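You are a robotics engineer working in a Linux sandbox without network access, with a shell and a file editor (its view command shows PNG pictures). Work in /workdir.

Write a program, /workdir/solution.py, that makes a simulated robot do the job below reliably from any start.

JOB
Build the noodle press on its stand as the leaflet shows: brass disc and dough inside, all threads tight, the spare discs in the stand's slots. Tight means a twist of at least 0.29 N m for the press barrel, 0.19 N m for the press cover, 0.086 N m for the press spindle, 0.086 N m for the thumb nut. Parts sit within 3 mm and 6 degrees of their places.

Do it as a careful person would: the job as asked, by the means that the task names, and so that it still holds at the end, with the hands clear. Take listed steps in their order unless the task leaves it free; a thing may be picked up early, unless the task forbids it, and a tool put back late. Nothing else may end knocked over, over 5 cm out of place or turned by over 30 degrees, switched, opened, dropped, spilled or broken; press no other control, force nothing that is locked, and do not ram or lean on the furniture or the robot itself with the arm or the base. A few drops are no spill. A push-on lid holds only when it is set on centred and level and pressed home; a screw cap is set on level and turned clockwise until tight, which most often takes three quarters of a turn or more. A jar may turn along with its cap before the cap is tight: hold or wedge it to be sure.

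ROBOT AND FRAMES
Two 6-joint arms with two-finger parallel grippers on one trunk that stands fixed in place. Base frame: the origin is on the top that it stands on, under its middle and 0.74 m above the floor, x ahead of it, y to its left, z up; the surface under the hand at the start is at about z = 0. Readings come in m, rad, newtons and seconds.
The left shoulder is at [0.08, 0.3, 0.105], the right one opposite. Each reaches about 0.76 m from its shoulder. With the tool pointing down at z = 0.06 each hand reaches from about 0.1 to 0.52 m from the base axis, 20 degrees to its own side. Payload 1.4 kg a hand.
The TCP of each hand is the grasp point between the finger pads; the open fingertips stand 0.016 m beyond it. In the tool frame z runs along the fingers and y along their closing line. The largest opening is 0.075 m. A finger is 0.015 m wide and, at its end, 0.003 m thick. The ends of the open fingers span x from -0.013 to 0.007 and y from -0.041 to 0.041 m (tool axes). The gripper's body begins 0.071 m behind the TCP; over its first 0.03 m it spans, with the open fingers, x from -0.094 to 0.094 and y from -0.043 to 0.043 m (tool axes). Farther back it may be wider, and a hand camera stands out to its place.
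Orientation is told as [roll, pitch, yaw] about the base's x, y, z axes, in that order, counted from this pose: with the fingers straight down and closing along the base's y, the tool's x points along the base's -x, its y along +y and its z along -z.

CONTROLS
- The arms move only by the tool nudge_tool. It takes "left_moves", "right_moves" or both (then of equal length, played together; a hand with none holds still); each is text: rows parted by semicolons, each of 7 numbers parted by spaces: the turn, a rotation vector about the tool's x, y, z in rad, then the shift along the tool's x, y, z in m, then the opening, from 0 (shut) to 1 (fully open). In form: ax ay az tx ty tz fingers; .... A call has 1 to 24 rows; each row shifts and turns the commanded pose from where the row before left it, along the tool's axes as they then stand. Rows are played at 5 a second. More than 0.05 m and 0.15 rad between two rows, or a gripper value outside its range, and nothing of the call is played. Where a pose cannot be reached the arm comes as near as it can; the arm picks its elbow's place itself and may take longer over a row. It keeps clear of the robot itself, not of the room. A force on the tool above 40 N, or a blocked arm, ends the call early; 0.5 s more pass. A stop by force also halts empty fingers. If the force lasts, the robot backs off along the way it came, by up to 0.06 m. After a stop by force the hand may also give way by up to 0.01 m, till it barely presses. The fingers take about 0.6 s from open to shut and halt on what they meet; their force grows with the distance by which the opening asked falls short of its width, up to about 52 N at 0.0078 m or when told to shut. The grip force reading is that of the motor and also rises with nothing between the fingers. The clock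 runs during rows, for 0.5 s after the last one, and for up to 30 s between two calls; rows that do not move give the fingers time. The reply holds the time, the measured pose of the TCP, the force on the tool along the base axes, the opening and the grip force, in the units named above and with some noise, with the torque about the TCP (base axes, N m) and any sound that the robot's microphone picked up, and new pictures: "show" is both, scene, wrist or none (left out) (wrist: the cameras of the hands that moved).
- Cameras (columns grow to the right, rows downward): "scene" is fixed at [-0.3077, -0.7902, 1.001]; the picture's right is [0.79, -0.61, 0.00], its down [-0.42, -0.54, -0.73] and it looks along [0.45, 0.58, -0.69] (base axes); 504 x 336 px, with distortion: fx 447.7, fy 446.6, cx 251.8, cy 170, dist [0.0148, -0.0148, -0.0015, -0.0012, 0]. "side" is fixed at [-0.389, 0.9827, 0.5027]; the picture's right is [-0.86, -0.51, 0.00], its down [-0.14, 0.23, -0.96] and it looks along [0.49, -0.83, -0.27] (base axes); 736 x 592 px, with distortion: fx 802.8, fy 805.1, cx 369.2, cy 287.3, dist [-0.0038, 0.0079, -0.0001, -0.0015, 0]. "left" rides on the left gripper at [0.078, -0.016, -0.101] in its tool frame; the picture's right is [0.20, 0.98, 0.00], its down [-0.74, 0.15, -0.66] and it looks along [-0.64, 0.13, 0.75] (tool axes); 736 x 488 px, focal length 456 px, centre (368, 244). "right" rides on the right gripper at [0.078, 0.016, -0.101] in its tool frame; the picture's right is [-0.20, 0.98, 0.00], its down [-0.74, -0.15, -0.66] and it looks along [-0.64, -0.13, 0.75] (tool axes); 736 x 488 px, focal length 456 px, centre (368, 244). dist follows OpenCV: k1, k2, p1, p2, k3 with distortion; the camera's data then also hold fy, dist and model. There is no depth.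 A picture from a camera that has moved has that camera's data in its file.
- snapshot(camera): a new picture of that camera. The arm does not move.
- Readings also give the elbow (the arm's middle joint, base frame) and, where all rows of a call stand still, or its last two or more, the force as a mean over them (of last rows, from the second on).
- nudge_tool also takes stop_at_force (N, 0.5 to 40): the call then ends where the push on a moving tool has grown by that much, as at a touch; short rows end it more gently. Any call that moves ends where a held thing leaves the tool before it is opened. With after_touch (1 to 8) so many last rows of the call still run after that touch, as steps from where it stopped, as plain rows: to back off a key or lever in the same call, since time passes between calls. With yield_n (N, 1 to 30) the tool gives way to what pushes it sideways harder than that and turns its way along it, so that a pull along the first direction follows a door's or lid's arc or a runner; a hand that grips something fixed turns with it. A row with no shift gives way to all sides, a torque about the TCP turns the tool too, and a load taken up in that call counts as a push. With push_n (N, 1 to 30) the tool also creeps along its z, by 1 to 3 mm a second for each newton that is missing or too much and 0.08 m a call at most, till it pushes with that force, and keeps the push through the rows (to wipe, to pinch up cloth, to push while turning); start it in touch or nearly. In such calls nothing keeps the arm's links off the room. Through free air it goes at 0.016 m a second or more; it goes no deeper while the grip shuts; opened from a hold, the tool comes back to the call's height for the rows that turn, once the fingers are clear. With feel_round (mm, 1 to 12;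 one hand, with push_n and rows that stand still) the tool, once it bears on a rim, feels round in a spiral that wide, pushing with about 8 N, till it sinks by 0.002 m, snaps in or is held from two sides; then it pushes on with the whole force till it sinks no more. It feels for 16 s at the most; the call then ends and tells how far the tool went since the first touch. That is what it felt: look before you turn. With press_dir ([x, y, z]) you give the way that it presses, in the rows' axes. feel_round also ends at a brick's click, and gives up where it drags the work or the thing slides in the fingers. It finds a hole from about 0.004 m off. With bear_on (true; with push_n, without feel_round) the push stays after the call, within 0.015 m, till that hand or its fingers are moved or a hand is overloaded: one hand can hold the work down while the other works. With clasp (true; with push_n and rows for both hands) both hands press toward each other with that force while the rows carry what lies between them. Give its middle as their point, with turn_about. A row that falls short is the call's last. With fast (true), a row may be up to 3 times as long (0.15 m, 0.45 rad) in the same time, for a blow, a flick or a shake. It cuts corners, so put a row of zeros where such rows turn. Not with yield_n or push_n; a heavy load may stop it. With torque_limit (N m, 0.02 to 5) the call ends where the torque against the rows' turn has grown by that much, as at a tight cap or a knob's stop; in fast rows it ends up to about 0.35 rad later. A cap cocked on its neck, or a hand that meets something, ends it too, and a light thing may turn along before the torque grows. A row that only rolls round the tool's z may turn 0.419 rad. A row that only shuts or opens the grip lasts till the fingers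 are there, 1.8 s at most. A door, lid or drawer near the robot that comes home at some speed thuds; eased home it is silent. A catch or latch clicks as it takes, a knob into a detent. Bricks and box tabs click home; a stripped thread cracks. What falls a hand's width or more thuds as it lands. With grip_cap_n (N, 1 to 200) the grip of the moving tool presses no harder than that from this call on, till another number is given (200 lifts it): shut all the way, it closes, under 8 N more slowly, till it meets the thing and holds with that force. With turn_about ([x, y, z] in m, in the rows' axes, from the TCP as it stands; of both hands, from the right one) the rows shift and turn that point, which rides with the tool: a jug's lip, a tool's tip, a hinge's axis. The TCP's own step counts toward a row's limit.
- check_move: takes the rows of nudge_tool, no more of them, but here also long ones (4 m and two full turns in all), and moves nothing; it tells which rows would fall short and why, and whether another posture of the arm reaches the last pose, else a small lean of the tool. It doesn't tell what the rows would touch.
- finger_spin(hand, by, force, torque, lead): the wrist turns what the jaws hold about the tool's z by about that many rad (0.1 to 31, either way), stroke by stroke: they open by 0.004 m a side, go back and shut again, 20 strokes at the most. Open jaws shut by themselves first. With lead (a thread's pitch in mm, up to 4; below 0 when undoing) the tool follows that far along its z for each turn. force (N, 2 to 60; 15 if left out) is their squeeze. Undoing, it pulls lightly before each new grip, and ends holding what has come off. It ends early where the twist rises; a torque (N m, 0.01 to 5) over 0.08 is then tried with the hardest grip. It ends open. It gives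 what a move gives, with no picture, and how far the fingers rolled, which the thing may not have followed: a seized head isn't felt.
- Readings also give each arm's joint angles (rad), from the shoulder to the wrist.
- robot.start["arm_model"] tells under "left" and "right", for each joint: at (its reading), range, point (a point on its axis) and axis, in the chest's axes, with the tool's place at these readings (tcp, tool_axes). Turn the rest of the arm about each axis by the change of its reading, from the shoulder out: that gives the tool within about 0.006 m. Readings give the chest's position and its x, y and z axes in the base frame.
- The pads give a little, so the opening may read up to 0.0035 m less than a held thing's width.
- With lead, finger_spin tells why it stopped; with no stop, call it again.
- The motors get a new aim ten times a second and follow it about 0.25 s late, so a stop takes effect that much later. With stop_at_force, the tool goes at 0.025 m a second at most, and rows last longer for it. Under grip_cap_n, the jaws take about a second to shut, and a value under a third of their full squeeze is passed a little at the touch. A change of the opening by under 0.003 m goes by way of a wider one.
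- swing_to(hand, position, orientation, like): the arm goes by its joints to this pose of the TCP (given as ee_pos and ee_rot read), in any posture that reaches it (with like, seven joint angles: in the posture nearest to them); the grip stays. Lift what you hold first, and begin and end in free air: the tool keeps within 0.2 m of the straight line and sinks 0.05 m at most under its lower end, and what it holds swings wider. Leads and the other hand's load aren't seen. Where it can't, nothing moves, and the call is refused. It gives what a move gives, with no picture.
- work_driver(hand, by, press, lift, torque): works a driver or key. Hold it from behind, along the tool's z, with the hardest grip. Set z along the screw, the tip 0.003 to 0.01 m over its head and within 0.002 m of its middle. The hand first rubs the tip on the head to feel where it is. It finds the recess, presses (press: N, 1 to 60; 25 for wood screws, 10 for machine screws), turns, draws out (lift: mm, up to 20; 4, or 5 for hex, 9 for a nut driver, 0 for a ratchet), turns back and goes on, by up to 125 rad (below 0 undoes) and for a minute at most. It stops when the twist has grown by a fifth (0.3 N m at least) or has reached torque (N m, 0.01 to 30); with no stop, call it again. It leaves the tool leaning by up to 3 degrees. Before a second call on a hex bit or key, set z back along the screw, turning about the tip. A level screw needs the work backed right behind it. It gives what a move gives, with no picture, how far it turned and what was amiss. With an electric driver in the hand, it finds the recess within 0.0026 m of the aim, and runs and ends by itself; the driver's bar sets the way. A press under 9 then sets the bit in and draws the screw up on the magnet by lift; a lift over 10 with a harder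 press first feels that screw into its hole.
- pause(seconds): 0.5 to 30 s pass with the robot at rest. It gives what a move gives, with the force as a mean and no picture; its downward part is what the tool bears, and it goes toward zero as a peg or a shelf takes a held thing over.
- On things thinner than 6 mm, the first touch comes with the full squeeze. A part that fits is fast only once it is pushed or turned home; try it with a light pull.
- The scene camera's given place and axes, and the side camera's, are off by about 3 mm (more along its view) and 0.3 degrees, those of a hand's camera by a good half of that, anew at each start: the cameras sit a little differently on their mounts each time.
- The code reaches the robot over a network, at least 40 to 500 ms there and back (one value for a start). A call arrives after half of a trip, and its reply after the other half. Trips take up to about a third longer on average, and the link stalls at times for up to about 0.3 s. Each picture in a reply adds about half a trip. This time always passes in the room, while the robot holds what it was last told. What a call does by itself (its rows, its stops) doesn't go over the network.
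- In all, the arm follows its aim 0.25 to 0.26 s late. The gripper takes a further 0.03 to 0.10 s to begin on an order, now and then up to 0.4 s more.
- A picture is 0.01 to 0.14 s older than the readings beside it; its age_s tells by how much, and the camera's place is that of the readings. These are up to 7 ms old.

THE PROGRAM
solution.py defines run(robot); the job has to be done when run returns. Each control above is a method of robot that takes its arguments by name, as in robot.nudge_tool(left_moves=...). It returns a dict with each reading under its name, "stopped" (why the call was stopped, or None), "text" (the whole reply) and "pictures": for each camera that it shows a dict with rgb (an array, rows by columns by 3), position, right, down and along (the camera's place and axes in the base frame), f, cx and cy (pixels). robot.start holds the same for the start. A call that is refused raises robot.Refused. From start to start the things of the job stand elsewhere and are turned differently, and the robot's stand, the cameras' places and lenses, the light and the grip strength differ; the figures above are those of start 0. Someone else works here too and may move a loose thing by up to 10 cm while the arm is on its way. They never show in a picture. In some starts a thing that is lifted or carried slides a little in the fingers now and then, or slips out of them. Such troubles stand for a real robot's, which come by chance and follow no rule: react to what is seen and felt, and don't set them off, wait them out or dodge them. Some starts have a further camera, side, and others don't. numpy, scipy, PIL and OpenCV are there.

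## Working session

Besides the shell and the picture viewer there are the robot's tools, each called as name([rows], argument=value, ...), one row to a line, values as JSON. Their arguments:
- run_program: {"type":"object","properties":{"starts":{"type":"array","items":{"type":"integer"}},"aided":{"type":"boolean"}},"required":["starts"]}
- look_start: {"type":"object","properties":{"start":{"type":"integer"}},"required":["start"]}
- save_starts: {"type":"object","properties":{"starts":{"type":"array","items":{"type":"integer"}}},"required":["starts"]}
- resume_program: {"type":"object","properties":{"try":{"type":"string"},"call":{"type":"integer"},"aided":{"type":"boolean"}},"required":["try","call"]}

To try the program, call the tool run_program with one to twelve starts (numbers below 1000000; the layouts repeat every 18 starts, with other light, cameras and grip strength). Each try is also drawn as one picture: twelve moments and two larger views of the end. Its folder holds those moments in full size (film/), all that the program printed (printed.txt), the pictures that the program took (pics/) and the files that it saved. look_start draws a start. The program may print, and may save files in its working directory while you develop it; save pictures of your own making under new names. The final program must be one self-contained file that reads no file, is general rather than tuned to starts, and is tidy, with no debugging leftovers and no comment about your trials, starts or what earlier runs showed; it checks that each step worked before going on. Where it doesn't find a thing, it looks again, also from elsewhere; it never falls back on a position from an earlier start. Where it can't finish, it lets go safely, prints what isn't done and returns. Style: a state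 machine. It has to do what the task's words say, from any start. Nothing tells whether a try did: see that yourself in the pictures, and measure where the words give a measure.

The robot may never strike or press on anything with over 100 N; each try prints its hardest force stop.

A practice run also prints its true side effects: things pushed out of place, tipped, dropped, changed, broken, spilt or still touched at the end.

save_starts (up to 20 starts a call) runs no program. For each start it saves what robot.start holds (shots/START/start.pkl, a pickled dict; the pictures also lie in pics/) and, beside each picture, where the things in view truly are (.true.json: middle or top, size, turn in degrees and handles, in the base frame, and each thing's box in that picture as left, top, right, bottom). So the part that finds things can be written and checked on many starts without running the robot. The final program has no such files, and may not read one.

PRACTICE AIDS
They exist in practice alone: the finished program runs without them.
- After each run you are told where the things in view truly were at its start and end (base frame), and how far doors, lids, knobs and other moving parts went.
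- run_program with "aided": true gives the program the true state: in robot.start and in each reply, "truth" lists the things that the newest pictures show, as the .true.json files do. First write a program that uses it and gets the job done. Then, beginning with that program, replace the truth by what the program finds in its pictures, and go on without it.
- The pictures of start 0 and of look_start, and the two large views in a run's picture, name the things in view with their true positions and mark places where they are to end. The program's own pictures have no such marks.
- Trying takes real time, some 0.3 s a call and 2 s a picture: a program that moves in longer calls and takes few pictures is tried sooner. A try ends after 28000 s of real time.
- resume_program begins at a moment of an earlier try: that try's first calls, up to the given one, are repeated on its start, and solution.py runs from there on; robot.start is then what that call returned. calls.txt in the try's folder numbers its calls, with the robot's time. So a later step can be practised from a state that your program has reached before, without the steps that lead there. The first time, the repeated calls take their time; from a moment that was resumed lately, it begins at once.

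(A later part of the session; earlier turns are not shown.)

run_program(starts=[13,11,1,10], aided=true)

```text
start 13: the program ran to its end; ended at 169 s after 99 calls; force stops 0; side effects: wj sev barrel is still touched; picture: runs/017_start13/film.png
truly, at the start (base frame, m): six-sided ring middle [0.335, 0.144, 0.02], turned -41.0 degrees; brass disc middle [0.35, 0.065, 0.021], turned -90.0 degrees; steel disc middle [0.251, -0.13, 0.035], turned 180.0 degrees; copper disc middle [0.251, -0.07, 0.035], turned 180.0 degrees; black disc middle [0.251, -0.1, 0.035], turned 180.0 degrees; dough roll middle [0.231, -0.03, 0.04], turned 37.0 degrees; piston middle [0.227, 0.151, 0.024], turned -64.0 degrees; cross handle middle [0.295, -0.355, 0.025], turned 0.0 degrees; press barrel middle [0.155, 0.08, 0.043], turned -75.0 degrees; press cover middle [0.413, -0.298, 0.025], turned 10.0 degrees; press spindle middle [0.425, -0.355, 0.064], turned -90.0 degrees; thumb nut middle [0.433, -0.416, 0.01], turned -61.0 degrees; egg pakoda middle [0.368, 0.371, 0.025], turned 160.0 degrees; egg pakoda middle [0.444, 0.371, 0.025], turned -60.0 degrees; platter middle [0.45, 0.41, 0.006], turned -90.0 degrees; red chutney pot middle [0.528, 0.371, 0.026], turned -90.0 degrees
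truly, at the end (base frame, m): six-sided ring middle [0.38, -0.075, 0.046], turned -90.0 degrees; brass disc middle [0.381, -0.075, 0.042], turned -60.0 degrees; steel disc middle [0.251, -0.13, 0.035], turned 180.0 degrees; copper disc middle [0.251, -0.07, 0.035], turned 180.0 degrees; black disc middle [0.251, -0.1, 0.035], turned 180.0 degrees; dough roll middle [0.231, -0.03, 0.04], turned 36.0 degrees; piston middle [0.25, 0.104, 0.024], turned -63.0 degrees; cross handle middle [0.295, -0.355, 0.025], turned 0.0 degrees; press barrel middle [0.154, 0.077, 0.067], turned -75.0 degrees; press cover middle [0.413, -0.298, 0.025], turned 10.0 degrees; press spindle middle [0.425, -0.355, 0.064], turned -90.0 degrees; thumb nut middle [0.433, -0.416, 0.01], turned -61.0 degrees; bamboo parts board middle [0.34, -0.1, 0.02], turned -90.0 degrees; press stand middle [0.38, -0.12, 0.031], turned -90.0 degrees; egg pakoda middle [0.368, 0.371, 0.025], turned 160.0 degrees; noodle press leaflet middle [0.602, -0.038, 0.133], turned -92.0 degrees
ravel(high[cost.argmin()])
    ~~~~~~~~~~^^^^^^^^^^^^^^^^^^^^^
  File "solution.py", line 964, in travel
    raise Setback("no clear way for the %s arm" % self.hand)
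<run_path>.Setback: no clear way for the right arm

  99   169 real 173.23 cpu 16.44

start 11: the program ran to its end; ended at 355 s after 181 calls; force stops 0; side effects: wj sev dough is still touched; picture: runs/017_start11/film.png
truly, at the start (base frame, m): six-sided ring middle [0.162, -0.003, 0.008], turned -85.0 degrees; brass disc middle [0.35, 0.115, 0.021], turned -90.0 degrees; steel disc middle [0.251, -0.08, 0.035], turned -180.0 degrees; copper disc middle [0.251, -0.02, 0.035], turned -180.0 degrees; black disc middle [0.251, -0.05, 0.035], turned -180.0 degrees; dough roll middle [0.186, 0.143, 0.028], turned -178.0 degrees; piston middle [0.22, 0.225, 0.024], turned -143.0 degrees; cross handle middle [0.295, -0.305, 0.025], turned 0.0 degrees; press barrel middle [0.331, 0.189, 0.055], turned 23.0 degrees; press cover middle [0.161, -0.082, 0.013], turned 160.0 degrees; press spindle middle [0.425, -0.305, 0.064], turned -90.0 degrees; thumb nut middle [0.238, -0.166, 0.022], turned 49.0 degrees; egg pakoda middle [0.368, 0.421, 0.025], turned 160.0 degrees; egg pakoda middle [0.444, 0.421, 0.025], turned -60.0 degrees; red chutney pot middle [0.528, 0.421, 0.026], turned -90.0 degrees; platter middle [0.45, 0.46, 0.006], turned -90.0 degrees
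truly, at the end (base frame, m): six-sided ring middle [0.38, -0.025, 0.046], turned -94.0 degrees; brass disc middle [0.381, -0.024, 0.042], turned -78.0 degrees; steel disc middle [0.251, -0.08, 0.035], turned 180.0 degrees; copper disc middle [0.251, -0.02, 0.035], turned 180.0 degrees; black disc middle [0.251, -0.05, 0.035], turned -180.0 degrees; dough roll middle [0.186, 0.141, 0.056], turned -179.0 degrees; piston middle [0.22, 0.225, 0.024], turned -143.0 degrees; cross handle middle [0.295, -0.305, 0.025], turned 0.0 degrees; press barrel middle [0.38, -0.025, 0.085], turned 166.0 degrees; press cover middle [0.161, -0.082, 0.013], turned 160.0 degrees; press spindle middle [0.425, -0.305, 0.064], turned -90.0 degrees; thumb nut middle [0.238, -0.166, 0.022], turned 49.0 degrees; bamboo parts board middle [0.34, -0.05, 0.02], turned -90.0 degrees; press stand middle [0.38, -0.07, 0.031], turned -90.0 degrees; egg pakoda middle [0.368, 0.421, 0.025], turned 160.0 degrees; noodle press leaflet middle [0.596, -0.094, 0.133], turned -86.0 degrees
ravel(high[cost.argmin()])
    ~~~~~~~~~~^^^^^^^^^^^^^^^^^^^^^
  File "solution.py", line 964, in travel
    raise Setback("no clear way for the %s arm" % self.hand)
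<run_path>.Setback: no clear way for the right arm

 181   354 real 427.77 cpu 23.52

start 1: the program ran to its end; ended at 333 s after 207 calls; force stops 0; side effects: wj sev piston is still touched; picture: runs/017_start1/film.png
truly, at the start (base frame, m): six-sided ring middle [0.268, 0.303, 0.02], turned -175.0 degrees; brass disc middle [0.35, 0.215, 0.021], turned -90.0 degrees; steel disc middle [0.251, 0.02, 0.035], turned -180.0 degrees; copper disc middle [0.251, 0.08, 0.035], turned 180.0 degrees; black disc middle [0.251, 0.05, 0.035], turned 180.0 degrees; dough roll middle [0.422, 0.393, 0.028], turned -56.0 degrees; piston middle [0.154, 0.2, 0.012], turned -20.0 degrees; cross handle middle [0.295, -0.205, 0.025], turned 0.0 degrees; press barrel middle [0.287, 0.378, 0.043], turned -86.0 degrees; press cover middle [0.153, -0.073, 0.013], turned 166.0 degrees; press spindle middle [0.425, -0.205, 0.064], turned -90.0 degrees; thumb nut middle [0.273, -0.043, 0.022], turned 153.0 degrees; egg pakoda middle [0.368, 0.521, 0.025], turned 160.0 degrees; egg pakoda middle [0.444, 0.521, 0.025], turned -60.0 degrees; bamboo parts board middle [0.34, 0.05, 0.02], turned -90.0 degrees; red chutney pot middle [0.528, 0.521, 0.026], turned -90.0 degrees
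truly, at the end (base frame, m): six-sided ring middle [0.38, 0.075, 0.046], turned 87.0 degrees; brass disc middle [0.38, 0.075, 0.042], turned -108.0 degrees; steel disc middle [0.251, 0.02, 0.035], turned 180.0 degrees; copper disc middle [0.251, 0.08, 0.035], turned 180.0 degrees; black disc middle [0.251, 0.05, 0.035], turned -180.0 degrees; dough roll middle [0.379, 0.074, 0.071], turned -108.0 degrees; piston middle [0.151, 0.196, 0.028], turned -20.0 degrees; cross handle middle [0.295, -0.205, 0.025], turned 0.0 degrees; press barrel middle [0.38, 0.075, 0.085], turned 33.0 degrees; press cover middle [0.153, -0.073, 0.013], turned 166.0 degrees; press spindle middle [0.425, -0.205, 0.064], turned -90.0 degrees; thumb nut middle [0.273, -0.043, 0.022], turned 153.0 degrees; bamboo parts board middle [0.34, 0.05, 0.02], turned -90.0 degrees; press stand middle [0.38, 0.03, 0.031], turned -90.0 degrees; noodle press leaflet middle [0.59, 0.072, 0.133], turned -89.0 degrees; egg pakoda middle [0.368, 0.521, 0.025], turned 160.0 degrees
 self.send(commands + commands[-1:])
    ~~~~~~~~~^^^^^^^^^^^^^^^^^^^^^^^^^^
  File "solution.py", line 814, in send
    raise Setback("the %s arm fell short" % self.hand)
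<run_path>.Setback: the right arm fell short

 207   333 real 415.95 cpu 22.07

start 10: the program ran to its end; ended at 54 s after 33 calls; force stops 0; side effects: none; picture: runs/017_start10/film.png
truly, at the start (base frame, m): six-sided ring middle [0.177, -0.237, 0.008], turned -73.0 degrees; brass disc middle [0.35, 0.015, 0.021], turned -90.0 degrees; steel disc middle [0.251, -0.18, 0.035], turned 180.0 degrees; copper disc middle [0.251, -0.12, 0.035], turned 180.0 degrees; black disc middle [0.251, -0.15, 0.035], turned 180.0 degrees; dough roll middle [0.157, -0.016, 0.028], turned 27.0 degrees; piston middle [0.289, 0.173, 0.012], turned -153.0 degrees; cross handle middle [0.295, -0.405, 0.025], turned 0.0 degrees; press barrel middle [0.177, 0.088, 0.043], turned -25.0 degrees; press cover middle [0.25, -0.011, 0.025], turned -58.0 degrees; press spindle middle [0.425, -0.405, 0.064], turned -90.0 degrees; thumb nut middle [0.398, -0.34, 0.022], turned 141.0 degrees; egg pakoda middle [0.368, 0.321, 0.025], turned 160.0 degrees; egg pakoda middle [0.444, 0.321, 0.025], turned -60.0 degrees; platter middle [0.45, 0.36, 0.006], turned -90.0 degrees; egg pakoda middle [0.368, 0.399, 0.025], turned 90.0 degrees
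truly, at the end (base frame, m): six-sided ring middle [0.177, -0.237, 0.008], turned -73.0 degrees; brass disc middle [0.35, 0.015, 0.021], turned -90.0 degrees; steel disc middle [0.251, -0.18, 0.035], turned 180.0 degrees; copper disc middle [0.251, -0.12, 0.035], turned 180.0 degrees; black disc middle [0.251, -0.15, 0.035], turned 180.0 degrees; dough roll middle [0.157, -0.016, 0.028], turned 27.0 degrees; piston middle [0.289, 0.173, 0.012], turned -153.0 degrees; cross handle middle [0.295, -0.405, 0.025], turned 0.0 degrees; press barrel middle [0.177, 0.088, 0.043], turned -25.0 degrees; press cover middle [0.25, -0.011, 0.025], turned -58.0 degrees; press spindle middle [0.425, -0.405, 0.064], turned -90.0 degrees; thumb nut middle [0.398, -0.34, 0.022], turned 141.0 degrees; press stand middle [0.38, -0.17, 0.031], turned -90.0 degrees; bamboo parts board middle [0.34, -0.15, 0.02], turned -90.0 degrees; egg pakoda middle [0.368, 0.321, 0.025], turned 160.0 degrees; egg pakoda middle [0.444, 0.321, 0.025], turned -60.0 degrees
           ~~~~~~~~~~^^^^^^^^^^^^^^^^^^^^^^^^^^^^^^^^^^^^^^^^^^^^
  File "solution.py", line 964, in travel
    raise Setback("no clear way for the %s arm" % self.hand)
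<run_path>.Setback: no clear way for the left arm

  33    54 real 50.25 cpu 8.96
```

```bash
cd /workdir && ls && wc -l src/* dev/* && cat mk.sh && cat src/10_geom.py src/20_shapes.py src/25_parts.py
```

```text
__pycache__
dev
dm.py
mk.sh
mont.py
pics
runs
shots
solution.py
src
src_old
start0
tools_truth.py
v
    76 src/10_geom.py
   161 src/20_shapes.py
    96 src/25_parts.py
   180 src/30_vision.py
    36 src/35_fingers.py
   122 src/40_kin.py
    51 src/45_room.py
   168 src/50_arm.py
    96 src/55_hand.py
   235 src/70_job.py
    53 dev/b.py
    28 dev/ba.py
    31 dev/base0.py
   309 dev/cams.pkl
    14 dev/f1.py
    15 dev/f2.py
    23 dev/fake.py
    23 dev/fr.py
    23 dev/g1.py
    20 dev/g2.py
    52 dev/g3.py
    23 dev/g4.py
    20 dev/g5.py
    18 dev/g6.py
    16 dev/h1.py
    14 dev/h2.py
    64 dev/harness.py
    22 dev/ik0.py
    18 dev/k.py
     9 dev/k1.py
    13 dev/k2.py
    28 dev/k3.py
    19 dev/k4.py
   410 dev/kin.pkl
    31 dev/lib.py
     1 dev/o1
     1 dev/o2
    12 dev/p1.py
    25 dev/p2.py
    46 dev/x1.py
    37 dev/x2.py
    30 dev/x3.py
    44 dev/x4.py
    18 dev/x5.py
  2731 total
#!/bin/bash
# mk.sh experiment.py [state.pkl]
cd /workdir
cat src/[1-8]*.py dev/harness.py > solution.py
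if [ -n "$2" ]; then python3 -c "
import base64,zlib,sys
print('STATE=%r'%base64.b64encode(zlib.compress(open('$2','rb').read())).decode())" >> solution.py; fi
for f in $1; do cat dev/$f.py >> solution.py; done
python3 -m py_compile solution.py
import cv2
import numpy as np
from numpy.linalg import inv, norm
from scipy.spatial.transform import Rotation

MM = 0.001
DEG = np.pi / 180
X, Y, Z = np.eye(3)
SIDE = {"left": 1, "right": -1}


# ---------------------------------------------------------------------------------------------
# Poses (4 x 4 matrices) and twists (a shift and a turn about a pivot)
# ---------------------------------------------------------------------------------------------

def unit(v):
    return v / np.maximum(norm(v, axis=-1, keepdims=True), 1e-12)


def rot(vector):
    vector = np.array(vector, float)
    return Rotation.from_rotvec(vector.reshape(-1, 3)).as_matrix().reshape(vector.shape + (3,))


def rotvec(matrix):
    return Rotation.from_matrix(matrix[:3, :3]).as_rotvec()


def about(axis, angle):
    return pose(rotation=rot(np.multiply.outer(angle, axis)))


def pose(position=(0, 0, 0), rotation=np.eye(3)):
    result = np.zeros(np.broadcast_shapes(np.shape(position)[:-1], rotation.shape[:-2]) + (4, 4))
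    result[..., :3, :3], result[..., :3, 3], result[..., 3, 3] = rotation, position, 1
    return result


def apply(t, points):
    shift = t[..., None, :3, 3] if np.ndim(points) > 1 else t[..., :3, 3]
    return points @ t[..., :3, :3].swapaxes(-1, -2) + shift


def shifted(t, shift):
    return pose(shift) @ t


def turn_about(pivot, vector):
    r = rot(vector)
    return pose(pivot - r @ pivot, r)


def twisted(t, twist, pivot):
    return pose(twist[..., :3]) @ turn_about(pivot, twist[..., 3:]) @ t


def twist_between(a, b, pivot=None):
    pivot = a[:3, 3] if pivot is None else pivot
    step = b @ inv(a)
    return np.r_[apply(step, pivot) - pivot, rotvec(step)]


def turn_onto(a, b):
    """The shortest turn that takes direction a to direction b."""
    axis = np.cross(a, b)
    return unit(axis) * np.arctan2(norm(axis), a @ b)


def wrap(angle, period=2 * np.pi):
    return (angle + period / 2) % period - period / 2


def heading(v):
    return np.arctan2(v[..., 1], v[..., 0])


# ---------------------------------------------------------------------------------------------
# Shapes: everything is a stack of upright prisms, given in millimetres
# ---------------------------------------------------------------------------------------------

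ROUND = 12  # an outline with so many corners stands for a circle


def circle(diameter, x=0, y=0, corners=40):
    angles = np.arange(corners) * 2 * np.pi / corners
    return (np.c_[np.cos(angles), np.sin(angles)] * diameter / 2 + [x, y]) * MM


def hexagon(flats, x=0, y=0):
    return circle(flats / np.cos(30 * DEG), x, y, 6)


def rectangle(length, width, x=0, y=0):
    return (np.array([[1, 1], [-1, 1], [-1, -1], [1, -1]]) * [length / 2, width / 2] + [x, y]) * MM


def side_normals(outline):
    along = unit(np.roll(outline, -1, 0) - outline)
    return np.c_[along[:, 1], -along[:, 0]]


def distance_beside(outline, points):
    if len(outline) >= ROUND:
        centre = outline.mean(0)
        return norm(points[..., :2] - centre, axis=-1) - norm(outline[0] - centre)
    normals = side_normals(outline)
    return (points[..., :2] @ normals.T - (normals * outline).sum(1)).max(-1)


def span_inside(outline, grow, points, rays):
    """Where along each ray it enters and leaves a convex outline."""
    normals = side_normals(outline)
    room = (normals * outline).sum(1) + grow - points[:, :2] @ normals.T
    speed = rays[:, :2] @ normals.T + 1e-12
    cut = room / speed
    return np.where(speed < 0, cut, -np.inf).max(1), np.where(speed > 0, cut, np.inf).min(1)


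class Prism:
    """A convex outline with convex holes, drawn out between two heights."""

    def __init__(self, outline, low, high, holes=(), bevel=0.0, spacing=2.0, rims=(True, True)):
        self.outline, self.holes = outline, holes
        self.low, self.high, self.bevel = low * MM, high * MM, bevel * MM
        self.spacing, self.rims = spacing * MM, rims

    def edges(self):
        """Rows of point, tangent, the two face normals, bevel and sharpness along all edges."""
        rows = []

        def add(a, b, face, other, bevel, sharp):
            count = max(1, round(norm(b - a) / self.spacing))
            for part in (np.arange(count) + 0.5) / count:
                rows.append([*(a + part * (b - a)), *unit(b - a), *face, *other, bevel, sharp])

        for outline, way in [(self.outline, 1)] + [(hole, -1) for hole in self.holes]:
            faces = np.c_[way * side_normals(outline), np.zeros(len(outline))]
            bevel = self.bevel if way > 0 else 0
            for i, (a, b) in enumerate(zip(outline, np.roll(outline, -1, 0))):
                for z, face, drawn in zip((self.low, self.high), (-Z, Z), self.rims):
                    if drawn:
                        add(np.r_[a, z], np.r_[b, z], face, faces[i], bevel, True)
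                if way > 0:
                    sharp = len(outline) < ROUND
                    add(np.r_[a, self.low + bevel], np.r_[a, self.high - bevel],
                        faces[i - 1], faces[i], bevel * sharp, sharp)
        return np.array(rows)

    def hides(self, points, eye):
        slack = 0.3 * self.bevel + 0.25 * MM
        rays = eye - points
        heights = np.array([[self.low + slack], [self.high - slack]])
        cuts = (heights - points[:, 2]) / (rays[:, 2] + 1e-12)
        enter, leave = span_inside(self.outline, -slack, points, rays)
        enter = np.maximum(np.maximum(enter, cuts.min(0)), 0)
        leave = np.minimum(np.minimum(leave, cuts.max(0)), 1)
        hidden = enter < leave
        for hole in self.holes:
            first, last = span_inside(hole, slack, points, rays)
            hidden &= (first > enter) | (last < leave)
        return hidden

    def distance(self, points):
        """About how far the points lie outside of it."""
        beside = distance_beside(self.outline, points)
        for hole in self.holes:
            beside = np.maximum(beside, -distance_beside(hole, points))
        over = np.maximum(self.low - points[..., 2], points[..., 2] - self.high)
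        return np.where((beside > 0) & (over > 0), np.hypot(beside, over), np.maximum(beside, over))


class Shape:
    def __init__(self, *prisms):
        self.prisms = prisms
        self.rows = np.vstack([prism.edges() for prism in prisms])

    def hides(self, points, eye):
        return np.any([prism.hides(points, eye) for prism in self.prisms], 0)

    def distance(self, points):
        return np.min([prism.distance(points) for prism in self.prisms], 0)

    def contour(self, eye):
        """Points and tangents of the edges that an eye sees, all in the shape's own frame."""
        rays = eye - self.rows[:, :3]
        one, two = (rays * self.rows[:, 6:9]).sum(1) > 0, (rays * self.rows[:, 9:12]).sum(1) > 0
        shown = (one != two) | (one & (self.rows[:, 13] > 0))
        rows, rays, border = self.rows[shown], rays[shown], (one != two)[shown]
        outward = unit(rows[:, 6:9] + rows[:, 9:12])
        grazing = unit(np.cross(rows[:, 3:6], rays))
        grazing *= np.sign((grazing * outward).sum(1))[:, None]
        bulge = np.where(border[:, None], grazing, outward) - np.sqrt(2) * outward
        points = rows[:, :3] + rows[:, 12:13] * bulge
        seen = ~self.hides(points, eye)
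        return points[seen], rows[seen, 3:6]


class Group:
    """Several shapes, each at its place, that count as one."""

    def __init__(self, members):
        self.members = members

    def contour(self, eye):
        found = []
        for index, (shape, place) in enumerate(self.members):
            points, tangents = shape.contour(apply(inv(place), eye))
            points, tangents = apply(place, points), tangents @ place[:3, :3].T
            seen = ~hidden(points, eye, self.members[:index] + self.members[index + 1:])
            found.append((points[seen], tangents[seen]))
        return [np.vstack(column) for column in zip(*found)]


def hidden(points, eye, things):
    """Which points lie behind any of these pairs of a shape and its place."""
    behind = np.zeros(len(points), bool)
    for shape, place in things:
        back = inv(place)
        behind[~behind] = shape.hides(apply(back, points[~behind]), apply(back, eye))
    return behind


class Wires:
    """Edges that are always in sight."""

    def __init__(self, lines):
        points, tangents = [], []
        for a, b in lines:
            count = int(norm(b - a) / MM) + 2
            points += [a + (b - a) * (i + 0.5) / count for i in range(count)]
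            tangents += [unit(b - a)] * count
        self.points, self.tangents = np.array(points), np.array(tangents)

    def contour(self, eye):
        return self.points, self.tangents


# ---------------------------------------------------------------------------------------------
# The things of the job
# ---------------------------------------------------------------------------------------------

RING, BRASS, BARREL, DOUGH = "six-sided ring", "brass disc", "press barrel", "dough roll"
PISTON, COVER, SPINDLE = "piston", "press cover", "press spindle"
HANDLE, NUT = "cross handle", "thumb nut"
STEEL, COPPER, BLACK = SPARES = "steel disc", "copper disc", "black disc"

# The board with its rack and the spindle's holder. Its frame lies on the table under its middle.
# The stand is loose on it; its frame lies on the floor of its socket.
BOARD = Shape(
    Prism(rectangle(259.6, 599.4), 1.5, 11.7, bevel=2, spacing=6),
    Prism(rectangle(53.7, 88.6, -89.8, 0), 12, 23.1, spacing=4),
    Prism(circle(27.6, 85, -255), 12, 40, [circle(12.9, 85, -255, 20)], spacing=4))
SLOT_Y = {STEEL: -67, COPPER: -97, BLACK: -127}
STAND = Shape(
    Prism(rectangle(110.2, 205.5, 0, -45), -24.6, 0, bevel=4.4, spacing=4),
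    Prism(circle(76.25), 0, 6.4, [hexagon(57.35)], spacing=3),
    Prism(rectangle(53.7, 88, 0, -97), 0, 10.7,
          [rectangle(41, 7.2, 0, y) for y in SLOT_Y.values()], spacing=4))
STAND_ON_BOARD = pose([0.04, 0.025, 0.038])

# What the hands keep away from: the table, the room that the leaflet and the platter take up
# beside the board, and the camera's pole between the arms.
TABLE = Shape(Prism(rectangle(3000, 3000), -100, 0, spacing=3000))
LEAFLET = Shape(Prism(rectangle(100, 540, 50, 45), -20, 280, spacing=600))
LEAFLET_ON_BOARD = pose(0.155 * X) @ about(Y, 27 * DEG)
PLATTER = Shape(Prism(rectangle(254, 170, 110, 510), 0, 13, spacing=300),
                Prism(rectangle(215, 130, 110, 510), 13, 42, spacing=300))
POLE = Shape(Prism(circle(110), 0, 45, spacing=500), Prism(circle(70), 45, 250, spacing=500))

PAD = np.array([0, 0, 10]) * MM  # the point between the finger pads that takes a part's axis


def side_grips(width, low, high, pitches, cost=0.0):
    """Grips across a part's axis, the fingertips down to low or, from the other end, to high.

    Each is the tool's pose in the part's frame, the width and how much it is disliked.
    """
    grips = []
    for pitch in np.array(pitches) * DEG:
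        beyond = 6 * abs(np.cos(pitch)) + 7 * abs(np.sin(pitch))
        height = low + beyond if np.cos(pitch) >= 0 else high - beyond
        tool = pose(height * MM * Z) @ about(Y, np.pi - pitch) @ pose(-PAD)
        grips.append((tool, width * MM, cost + 0.6 * abs(np.sin(pitch - 0.1))))
    return grips


class Kind:
    """A part's shape, the grips on it, its squeeze in N and the turns that leave it the same."""

    def __init__(self, shape, grips, squeeze, turns=24, reversible=False):
        self.shape, self.grips, self.squeeze = shape, grips, squeeze
        self.height = max(prism.high for prism in shape.prisms)
        self.middle = self.height / 2 * Z
        self.symmetries = about(Z, np.arange(turns) * 2 * np.pi / turns)
        if reversible:
            over = turn_about(self.middle, np.pi * X)
            self.symmetries = np.concatenate([self.symmetries, self.symmetries @ over])
        points, chosen = shape.rows[:, :3], [0]
        for _ in range(19):
            chosen.append(norm(points[:, None] - points[chosen], axis=2).min(1).argmax())
        self.corners = points[chosen]


SLANTS = [-45, -30, -15, 0, 8, 15, 22, 30, 37, 45]
OVERTURNED = [135, 150, 165, 180, 195, 210, 225]
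DISC = Shape(Prism(circle(46.2), 0, 2))
FACE_GRIP = (pose([0, 0.011, 0.001]) @ about(X, np.pi / 2) @ pose(-PAD), 2 * MM, 0.0)
KINDS = {
    RING: Kind(Shape(Prism(hexagon(55.8), 0, 16, [circle(48)]),
                     Prism(circle(51), 0, 3.5, [circle(37.9)])),
               side_grips(56, 7.5, 14, SLANTS + OVERTURNED), 30, turns=6),
    BRASS: Kind(DISC, side_grips(46, -1.5, 0, [0, 5, 10, 15]), 15, reversible=True),
    BARREL: Kind(Shape(Prism(circle(46.5), 0, 85, [circle(42)])),
                 side_grips(47, 58, 0, SLANTS + [52, 60, -52]), 45, reversible=True),
    DOUGH: Kind(Shape(Prism(circle(38), 0, 56, bevel=6)),
                side_grips(38, 36, 0, SLANTS + [52, 60, -52]), 4, reversible=True),
    PISTON: Kind(Shape(Prism(circle(39.1), 1.5, 11.5), Prism(circle(12.4), 11.5, 24)),
                 side_grips(12, 13.5, 0, SLANTS) + side_grips(39, 2, 10, OVERTURNED), 20),
    COVER: Kind(Shape(Prism(circle(56), 0, 16, bevel=0.6),
                      Prism(circle(21.1), 16, 25.7, [circle(12)], bevel=0.5, spacing=1)),
                side_grips(56, 3, 14, SLANTS + OVERTURNED), 40),
    SPINDLE: Kind(Shape(Prism(circle(9.7), 0, 71), Prism(circle(24.3), 71, 83),
                        Prism(rectangle(8.4, 8.4), 83, 93, spacing=1),
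                        Prism(circle(6.1, corners=16), 93, 103, bevel=1, spacing=1)),
                  side_grips(24, 68, 0, SLANTS), 40),
    HANDLE: Kind(Shape(Prism(rectangle(109.8, 20.1), 0, 10.1, [rectangle(10.2, 10.2)], bevel=3.8)),
                 side_grips(20, 1, 0, SLANTS), 30, turns=2, reversible=True),
    NUT: Kind(Shape(Prism(circle(25.8), 0, 13.5, bevel=0.5),
                    Prism(circle(17), 13.5, 18, rims=(False, False), spacing=20)),
              side_grips(26, 2, 12, SLANTS + OVERTURNED), 30),
    **{name: Kind(DISC, [FACE_GRIP], 15, reversible=True) for name in SPARES}}
```

```bash
cd /workdir && cat src/30_vision.py src/35_fingers.py src/40_kin.py
```

```text
# ---------------------------------------------------------------------------------------------
# Vision: shapes are fitted to the edges in pictures
# ---------------------------------------------------------------------------------------------

def camera_pose(picture):
    axes = np.c_[picture["right"], picture["down"], picture["along"]]
    return pose(picture["position"], Rotation.from_matrix(axes).as_matrix())


class View:
    """One picture with its camera's pose and a mask of the pixels that show the room."""

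    def __init__(self, picture):
        self.focal = np.array([picture["f"], picture.get("fy", picture["f"])])
        self.centre = np.array([picture["cx"], picture["cy"]]) - 0.5
        self.rgb = np.ascontiguousarray(picture["rgb"], np.uint8)
        if "dist" in picture:
            matrix = np.eye(3)
            matrix[[0, 1], [0, 1]], matrix[:2, 2] = self.focal, self.centre
            self.rgb = cv2.undistort(self.rgb, matrix, np.array(picture["dist"], float))
        lab = cv2.cvtColor(self.rgb.astype(np.float32) / 255, cv2.COLOR_RGB2Lab)
        self.lab = cv2.GaussianBlur(lab, (0, 0), 0.6)
        self.camera = camera_pose(picture)
        self.free = np.zeros(self.rgb.shape[:2], np.uint8)
        self.free[3:-3, 3:-3] = 1
        self.edge_maps = {}

    @property
    def eye(self):
        return self.camera[:3, 3]

    def project(self, points):
        local = (points - self.eye) @ self.camera[:3, :3]
        return local[..., :2] / np.maximum(local[..., 2:], 1e-4) * self.focal + self.centre

    def rays(self, pixels):
        flat = (pixels - self.centre) / self.focal
        return np.concatenate([flat, np.ones_like(flat[..., :1])], -1) @ self.camera[:3, :3].T

    def index(self, pixels):
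        rows, columns = self.free.shape
        return (np.clip(pixels[..., 1] + 0.5, 0, rows - 1).astype(int),
                np.clip(pixels[..., 0] + 0.5, 0, columns - 1).astype(int))

    def sees(self, points, others=()):
        seen = self.free[self.index(self.project(points))] > 0
        seen[seen] = ~hidden(points[seen], self.eye, others)
        return seen

    def contour(self, shape, place):
        """The shape's edge points that face the camera, with their normals in the picture."""
        points, tangents = shape.contour(apply(inv(place), self.eye))
        points, tangents = apply(place, points), tangents @ place[:3, :3].T
        along = unit(self.project(points + 1e-4 * tangents) - self.project(points))
        return points, np.c_[-along[:, 1], along[:, 0]]

    def edges_near(self, pixels, normals, reach):
        """Offsets along each normal at which the picture has an edge, and how clear each is."""
        steps = np.arange(-reach - 4, reach + 5)
        tangents = np.c_[normals[:, 1], -normals[:, 0]]
        profile = 0
        for side in (-2, -1, 0, 1, 2):
            grid = (pixels + side * tangents)[:, None] + steps[:, None] * normals[:, None]
            profile += cv2.remap(self.lab, grid.astype(np.float32), None, cv2.INTER_LINEAR,
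                                 borderMode=cv2.BORDER_REPLICATE) / 5
        slope = norm(profile[:, 2:] - profile[:, :-2], axis=2) / 2
        before, middle, after = slope[:, 2:-4], slope[:, 3:-3], slope[:, 4:-2]
        rise = np.maximum(middle - np.minimum(slope[:, :-6], slope[:, 6:]), 0)
        peak = (middle >= before) & (middle > after)
        fine = (after - before) / np.maximum(2 * (2 * middle - before - after), 1e-6)
        offsets = steps[4:-4] + np.clip(fine, -0.5, 0.5)
        free = self.free[self.index(pixels[:, None] + offsets[..., None] * normals[:, None])]
        return offsets, peak * free * clearness(rise)

    def edge_map(self, slack):
        """For eight directions: how clear an edge lies within slack pixels of each pixel."""
        if slack not in self.edge_maps:
            dx, dy = (cv2.Sobel(self.lab, -1, *order, scale=1 / 8) for order in ((1, 0), (0, 1)))
            xx, xy, yy = (cv2.GaussianBlur(cv2.transform(a * b, np.ones((1, 3))), (0, 0), 0.7)
                          for a, b in ((dx, dx), (dx, dy), (dy, dy)))
            strength = np.sqrt(np.hypot(xx - yy, 2 * xy))
            clear = clearness(np.maximum(strength - 0.8 * cv2.blur(strength, (9, 9)), 0) * 1.5)
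            angle = np.arctan2(2 * xy, xx - yy)
            disc = cv2.getStructuringElement(cv2.MORPH_ELLIPSE, (2 * slack + 1,) * 2)
            maps = []
            for k in range(8):
                match = np.clip(2 * np.cos(angle - np.float32(k * np.pi / 4)) - 0.8, 0, 1)
                grown = cv2.dilate((255 * clear * match).astype(np.uint8), disc)
                maps.append(cv2.GaussianBlur(grown, (0, 0), 0.5 * slack))
            self.edge_maps[slack] = np.array(maps)
        return self.edge_maps[slack]


def clearness(rise):
    return rise ** 2 / (rise ** 2 + 1.5 * rise + 1.5)


def direction_bin(normals):
    return np.round(np.arctan2(normals[:, 1], normals[:, 0]) * 8 / np.pi).astype(int) % 8


def rate_moves(views, shape, place, moves, slack):
    """For each small move of a shape: the share of its edges that the pictures bear out."""
    hits, counts, whole = np.zeros(len(moves)), np.zeros(len(moves)), 0
    for view in views:
        points, normals = view.contour(shape, place)
        stride = max(1, len(points) // 200)
        points, bins = points[::stride], direction_bin(normals[::stride])
        whole = max(whole, len(points))
        for first in range(0, len(moves), 2000):
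            some = slice(first, first + 2000)
            moved = points @ moves[some, :3, :3].transpose(0, 2, 1) + moves[some, None, :3, 3]
            rows, columns = view.index(view.project(moved))
            free = view.free[rows, columns]
            hits[some] += (view.edge_map(slack)[bins, rows, columns] * free).sum(1) / 255
            counts[some] += free.sum(1)
    return hits / (counts + 0.25 * whole)


class Fit:
    """Fits a shape's pose to pictures, starting from a guess with a known covariance.

    place is the result, information what the pictures tell of it (for twists about the pivot),
    score the share of its edges that were found, and count how many were looked for.
    """

    def __init__(self, views, shape, guess, covariance, reaches=(6, 3), others=(), pivot=None,
                 start=None):
        self.pivot = guess[:3, 3] if pivot is None else pivot
        self.place = guess if start is None else start
        self.information, self.score, self.count = np.zeros((6, 6)), 0.0, 0
        prior = inv(covariance)
        for reach in reaches:
            found = [self.sample(view, shape, reach, others) for view in views]
            found = [sample for sample in found if sample]
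            if not found:
                self.score, self.count = 0.0, 0
                return
            slopes, offsets, weights = (np.vstack(column) for column in zip(*found))
            gone, step = twist_between(guess, self.place, self.pivot), np.zeros(6)
            for spread in np.geomspace(reach / 2, max(0.7, reach / 5), 8):
                misses = offsets - (slopes @ step)[:, None]
                likely = weights * np.exp(-0.5 * (misses / spread) ** 2)
                share = likely / (likely.sum(1, keepdims=True) + 0.25) / (1.5 * spread) ** 2
                self.information = (slopes.T * share.sum(1)) @ slopes
                pull = slopes.T @ (share * offsets).sum(1) - prior @ gone
                step = np.linalg.solve(self.information + prior, pull)
            self.place = twisted(self.place, step, self.pivot)
            self.score, self.count = likely.max(1).mean(), len(slopes)

    def sample(self, view, shape, reach, others):
        points, normals = view.contour(shape, self.place)
        seen = view.sees(points, others)
        if not seen.any():
            return None
        points, normals = points[seen], normals[seen]
        pixels = view.project(points)
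        push = np.stack([((view.project(points + 1e-5 * axis) - pixels) * normals).sum(1) / 1e-5
                         for axis in (X, Y, Z)], 1)
        slopes = np.c_[push, np.cross(points - self.pivot, push)]
        return (slopes, *view.edges_near(pixels, normals, reach))


def spread(shift_mm, turn_deg, axes=np.eye(3)):
    """The covariance of a twist with these deviations along and about the given axes."""
    both = np.kron(np.eye(2), axes[:3, :3])
    deviations = np.r_[np.ones(3) * shift_mm * MM, np.ones(3) * turn_deg * DEG]
    return both @ np.diag(deviations ** 2) @ both.T


def search(views, shape, guess, covariance, pivot, others=(), slack=5, count=3000):
    """Like a Fit, for a guess that may be too far off: it starts from the best of many moves."""
    twists = np.random.default_rng(0).multivariate_normal(np.zeros(6), covariance, count)
    moves = twisted(np.eye(4), twists, pivot)
    best = np.argsort(-rate_moves(views, shape, guess, moves, slack))[:4]
    fits = [Fit(views, shape, guess, 3 * covariance, (2 * slack + 2, slack + 2, 4, 2), others,
                pivot, start) for start in (guess, *(moves[best] @ guess))]
    return max(fits, key=lambda fit: fit.score * fit.count / (fit.count + 20))


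# The outline of the finger nearer to the hand's camera and of the farther one, shut, in the tool
# frame: tip, knee and bulge of the back, then tip, corner and root of the pad.
FINGER_OUTLINES = MM * np.array([
    [[7.04, 2.23, 14.04], [7.62, 6.79, -13.49], [8.01, 24.1, -55.55],
     [4.13, -0.04, 16.37], [-10.25, -0.11, 13.91], [-39.06, 1.07, -25.82]],
    [[5.73, 3.15, 14.09], [6.44, 6.98, -11.67], [8.58, 22.58, -56.13],
     [3.99, 0.0, 15.84], [-7.51, 0.2, 15.85], [-40.52, 0.58, -27.14]]])
FINGER_PIECES = [MM * np.array(corners) for corners in (
    [[7, 0, 16], [7, 2.5, 16], [-8, 0, 16], [7.5, 7, -13], [7.5, 0, -13], [-30, 0, -13]],
    [[7.5, 7, -13], [7.5, 0, -13], [-30, 0, -13], [8.5, 24, -56], [8.5, 24, -64], [8.5, 1, -64],
     [-60, 1, -55], [-20, 24, -66]])]


def finger_points(points, way, opening):
    return (points + [0, opening / 2, 0]) * [1, way, 1]


def finger_wires(hand, opening):
    lines = []
    for outline, way in zip(FINGER_OUTLINES, (-SIDE[hand], SIDE[hand])):
        corners = finger_points(outline, way, opening)
        lines += [(corners[i], corners[i + 1]) for i in (0, 1, 3, 4)]
    return Wires(lines)


def mask_fingers(view, tool, opening):
    covered = np.zeros_like(view.free)
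    for way in (1, -1):
        for piece in FINGER_PIECES:
            pixels = view.project(apply(tool, finger_points(piece, way, opening)))
            cv2.fillConvexPoly(covered, cv2.convexHull(np.round(pixels).astype(np.int32)), 1)
    rail = view.project(apply(tool, [[0.007, -0.04, -0.06], [0.007, 0.04, -0.06]]))
    covered[int(rail[:, 1].min()):] = 1
    view.free[cv2.dilate(covered, np.ones((7, 7), np.uint8)) > 0] = 0


# ---------------------------------------------------------------------------------------------
# Kinematics of one arm
# ---------------------------------------------------------------------------------------------

FINGERS_DOWN = np.diag([-1.0, 1.0, -1.0])
UPPER_ARM, FOREARM, WRIST = np.array([0, 0, 0.264]), np.array([0.245, 0, 0.06]), 0.074
WRIST_TO_TCP = np.array([0.044, 0, 0.1663])
STRAIGHT_ELBOW = -np.arctan2(FOREARM[0], FOREARM[2])
JOINT_LOW = np.array([-2.5, -1.5359, 0.035 - np.pi / 2, -1.5359 - np.pi / 2, -1.5359, -2.0595])
JOINT_HIGH = np.array([2.5, 2.059, 3.054 - np.pi / 2, 1.5359 - np.pi / 2, 1.5359, 2.0595])


def shoulder(hand):
    return np.array([0.06, 0.3 * SIDE[hand], 0.105])


def chain(hand, angles):
    """The tool's pose, and a point on each joint's axis and its direction."""
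    links = (0.02 * X, UPPER_ARM, FOREARM, -WRIST * Z, 0 * X, FINGERS_DOWN @ WRIST_TO_TCP)
    frame, points, axes = pose(shoulder(hand)), [], []
    for angle, axis, link in zip(np.moveaxis(angles, -1, 0), (Z, Y, Y, Y, X, Z), links):
        frame = frame @ about(axis, angle)
        points.append(frame[..., :3, 3])
        axes.append(frame[..., :3, :3] @ axis)
        frame = frame @ pose(link)
    return frame @ pose(rotation=FINGERS_DOWN), np.array(points), np.array(axes)


def jacobian(hand, angles):
    tool, points, axes = chain(hand, angles)
    return np.c_[np.cross(axes, tool[:3, 3] - points), axes].T


def joints(hand, tool):
    """The joint angles for a tool pose; the elbow comes out straight where it is too far."""
    wrist = apply(tool, -WRIST_TO_TCP) - shoulder(hand)
    swivel = heading(wrist)
    r = about(Z, -swivel) @ tool @ pose(rotation=FINGERS_DOWN)
    pitch = np.arctan2(r[..., 0, 2], r[..., 2, 2])
    out = norm(wrist[..., :2], axis=-1) - 0.02 + WRIST * np.sin(pitch)
    up = wrist[..., 2] + WRIST * np.cos(pitch)
    upper, fore = norm(UPPER_ARM), norm(FOREARM)
    cosine = np.clip((out ** 2 + up ** 2 - upper ** 2 - fore ** 2) / (2 * upper * fore), -1, 1)
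    bend = np.arccos(cosine)
    lift = np.arctan2(out, up) - np.arctan2(fore * np.sin(bend), upper + fore * cosine)
    elbow = bend + STRAIGHT_ELBOW
    return np.stack([swivel, lift, elbow, pitch - lift - elbow,
                     np.arcsin(np.clip(-r[..., 1, 2], -1, 1)),
                     np.arctan2(r[..., 1, 0], r[..., 1, 1])], -1)


def gravity_load(hand, angles):
    """Roughly the torque that the arm's own weight puts on each joint."""
    tool, points, axes = chain(hand, angles)
    centres = [*((points[1:4] + points[2:5]) / 2), points[4] + 0.08 * tool[..., :3, 2]]
    load = np.zeros(points.shape[:-1])
    for last, (centre, newtons) in enumerate(zip(centres, (14, 10, 8, 8)), 2):
        load[:last] += (np.cross(centre - points[:last], -newtons * Z) * axes[:last]).sum(-1)
    return np.moveaxis(load, 0, -1)


class Calibration:
    """Where the tool truly is for given motor readings, learnt from pictures of the board.

    The unknowns are each joint's offset, sag and play, and the errors of the foot and the hand.
    """

    PRIOR = np.r_[[0.05] * 6, [0.002] * 3, [0.015] * 3, [0.003] * 6,
                  [0.02] * 3, [0.03] * 3, [0.001] * 3, [0.005] * 3]

    def __init__(self, hand):
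        self.hand, self.records = hand, []
        self.values, self.covariance = np.zeros(30), np.diag(self.PRIOR ** 2)

    def joint_error(self, angles, lean):
        offset, sag, play = self.values[:18].reshape(3, 6)
        return offset + sag * gravity_load(self.hand, angles) + play * lean

    def ends(self):
        foot, hand = self.values[18:].reshape(2, 6)
        return twisted(np.eye(4), foot, shoulder(self.hand)), pose(hand[:3], rot(hand[3:]))

    def tool(self, angles, lean=0):
        foot, hand = self.ends()
        return foot @ chain(self.hand, angles + self.joint_error(angles, lean))[0] @ hand

    def angles(self, tool):
        """The readings at which the tool is truly there."""
        foot, hand = self.ends()
        true = joints(self.hand, inv(foot) @ tool @ inv(hand))
        return true - self.joint_error(true - self.values[:6], 0)

    def margin(self, angles):
        """How far these readings stay from the joints' ends; below 0 they are out of reach."""
        bend = angles[..., 2] - STRAIGHT_ELBOW + min(self.values[2], 0)
        return np.minimum(np.minimum(angles - JOINT_LOW, JOINT_HIGH - angles).min(-1), bend - 0.25)

    def slopes(self, angles, lean):
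        tool, by_joint = self.tool(angles), jacobian(self.hand, angles + self.values[:6])
        by_foot = np.eye(6)
        by_foot[:3, 3:] = np.cross(np.eye(3), tool[:3, 3] - shoulder(self.hand)).T
        return np.c_[by_joint, by_joint * gravity_load(self.hand, angles), by_joint * lean,
                     by_foot, np.kron(np.eye(2), tool[:3, :3])]

    def doubt(self, angles, lean):
        slopes = self.slopes(angles, lean)
        return slopes @ self.covariance @ slopes.T + spread(0.5, 0.15)

    def learn(self, angles, lean, tool, information):
        noise = inv(information + np.eye(6)) + spread(0.3, 0.08)
        self.records.append((angles, lean, tool, inv(noise)))
        for _ in range(3 if len(self.records) < 6 else 1):
            total, pull = np.diag(self.PRIOR ** -2), -self.values / self.PRIOR ** 2
            for at, leaning, seen, weight in self.records:
                slopes, miss = self.slopes(at, leaning), twist_between(self.tool(at, leaning), seen)
                weight = weight / (1 + (miss @ weight @ miss / 30) * (len(self.records) >= 6))
                total += slopes.T @ weight @ slopes
                pull += slopes.T @ weight @ miss
            self.covariance = inv(total)
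            self.values = self.values + self.covariance @ pull
```

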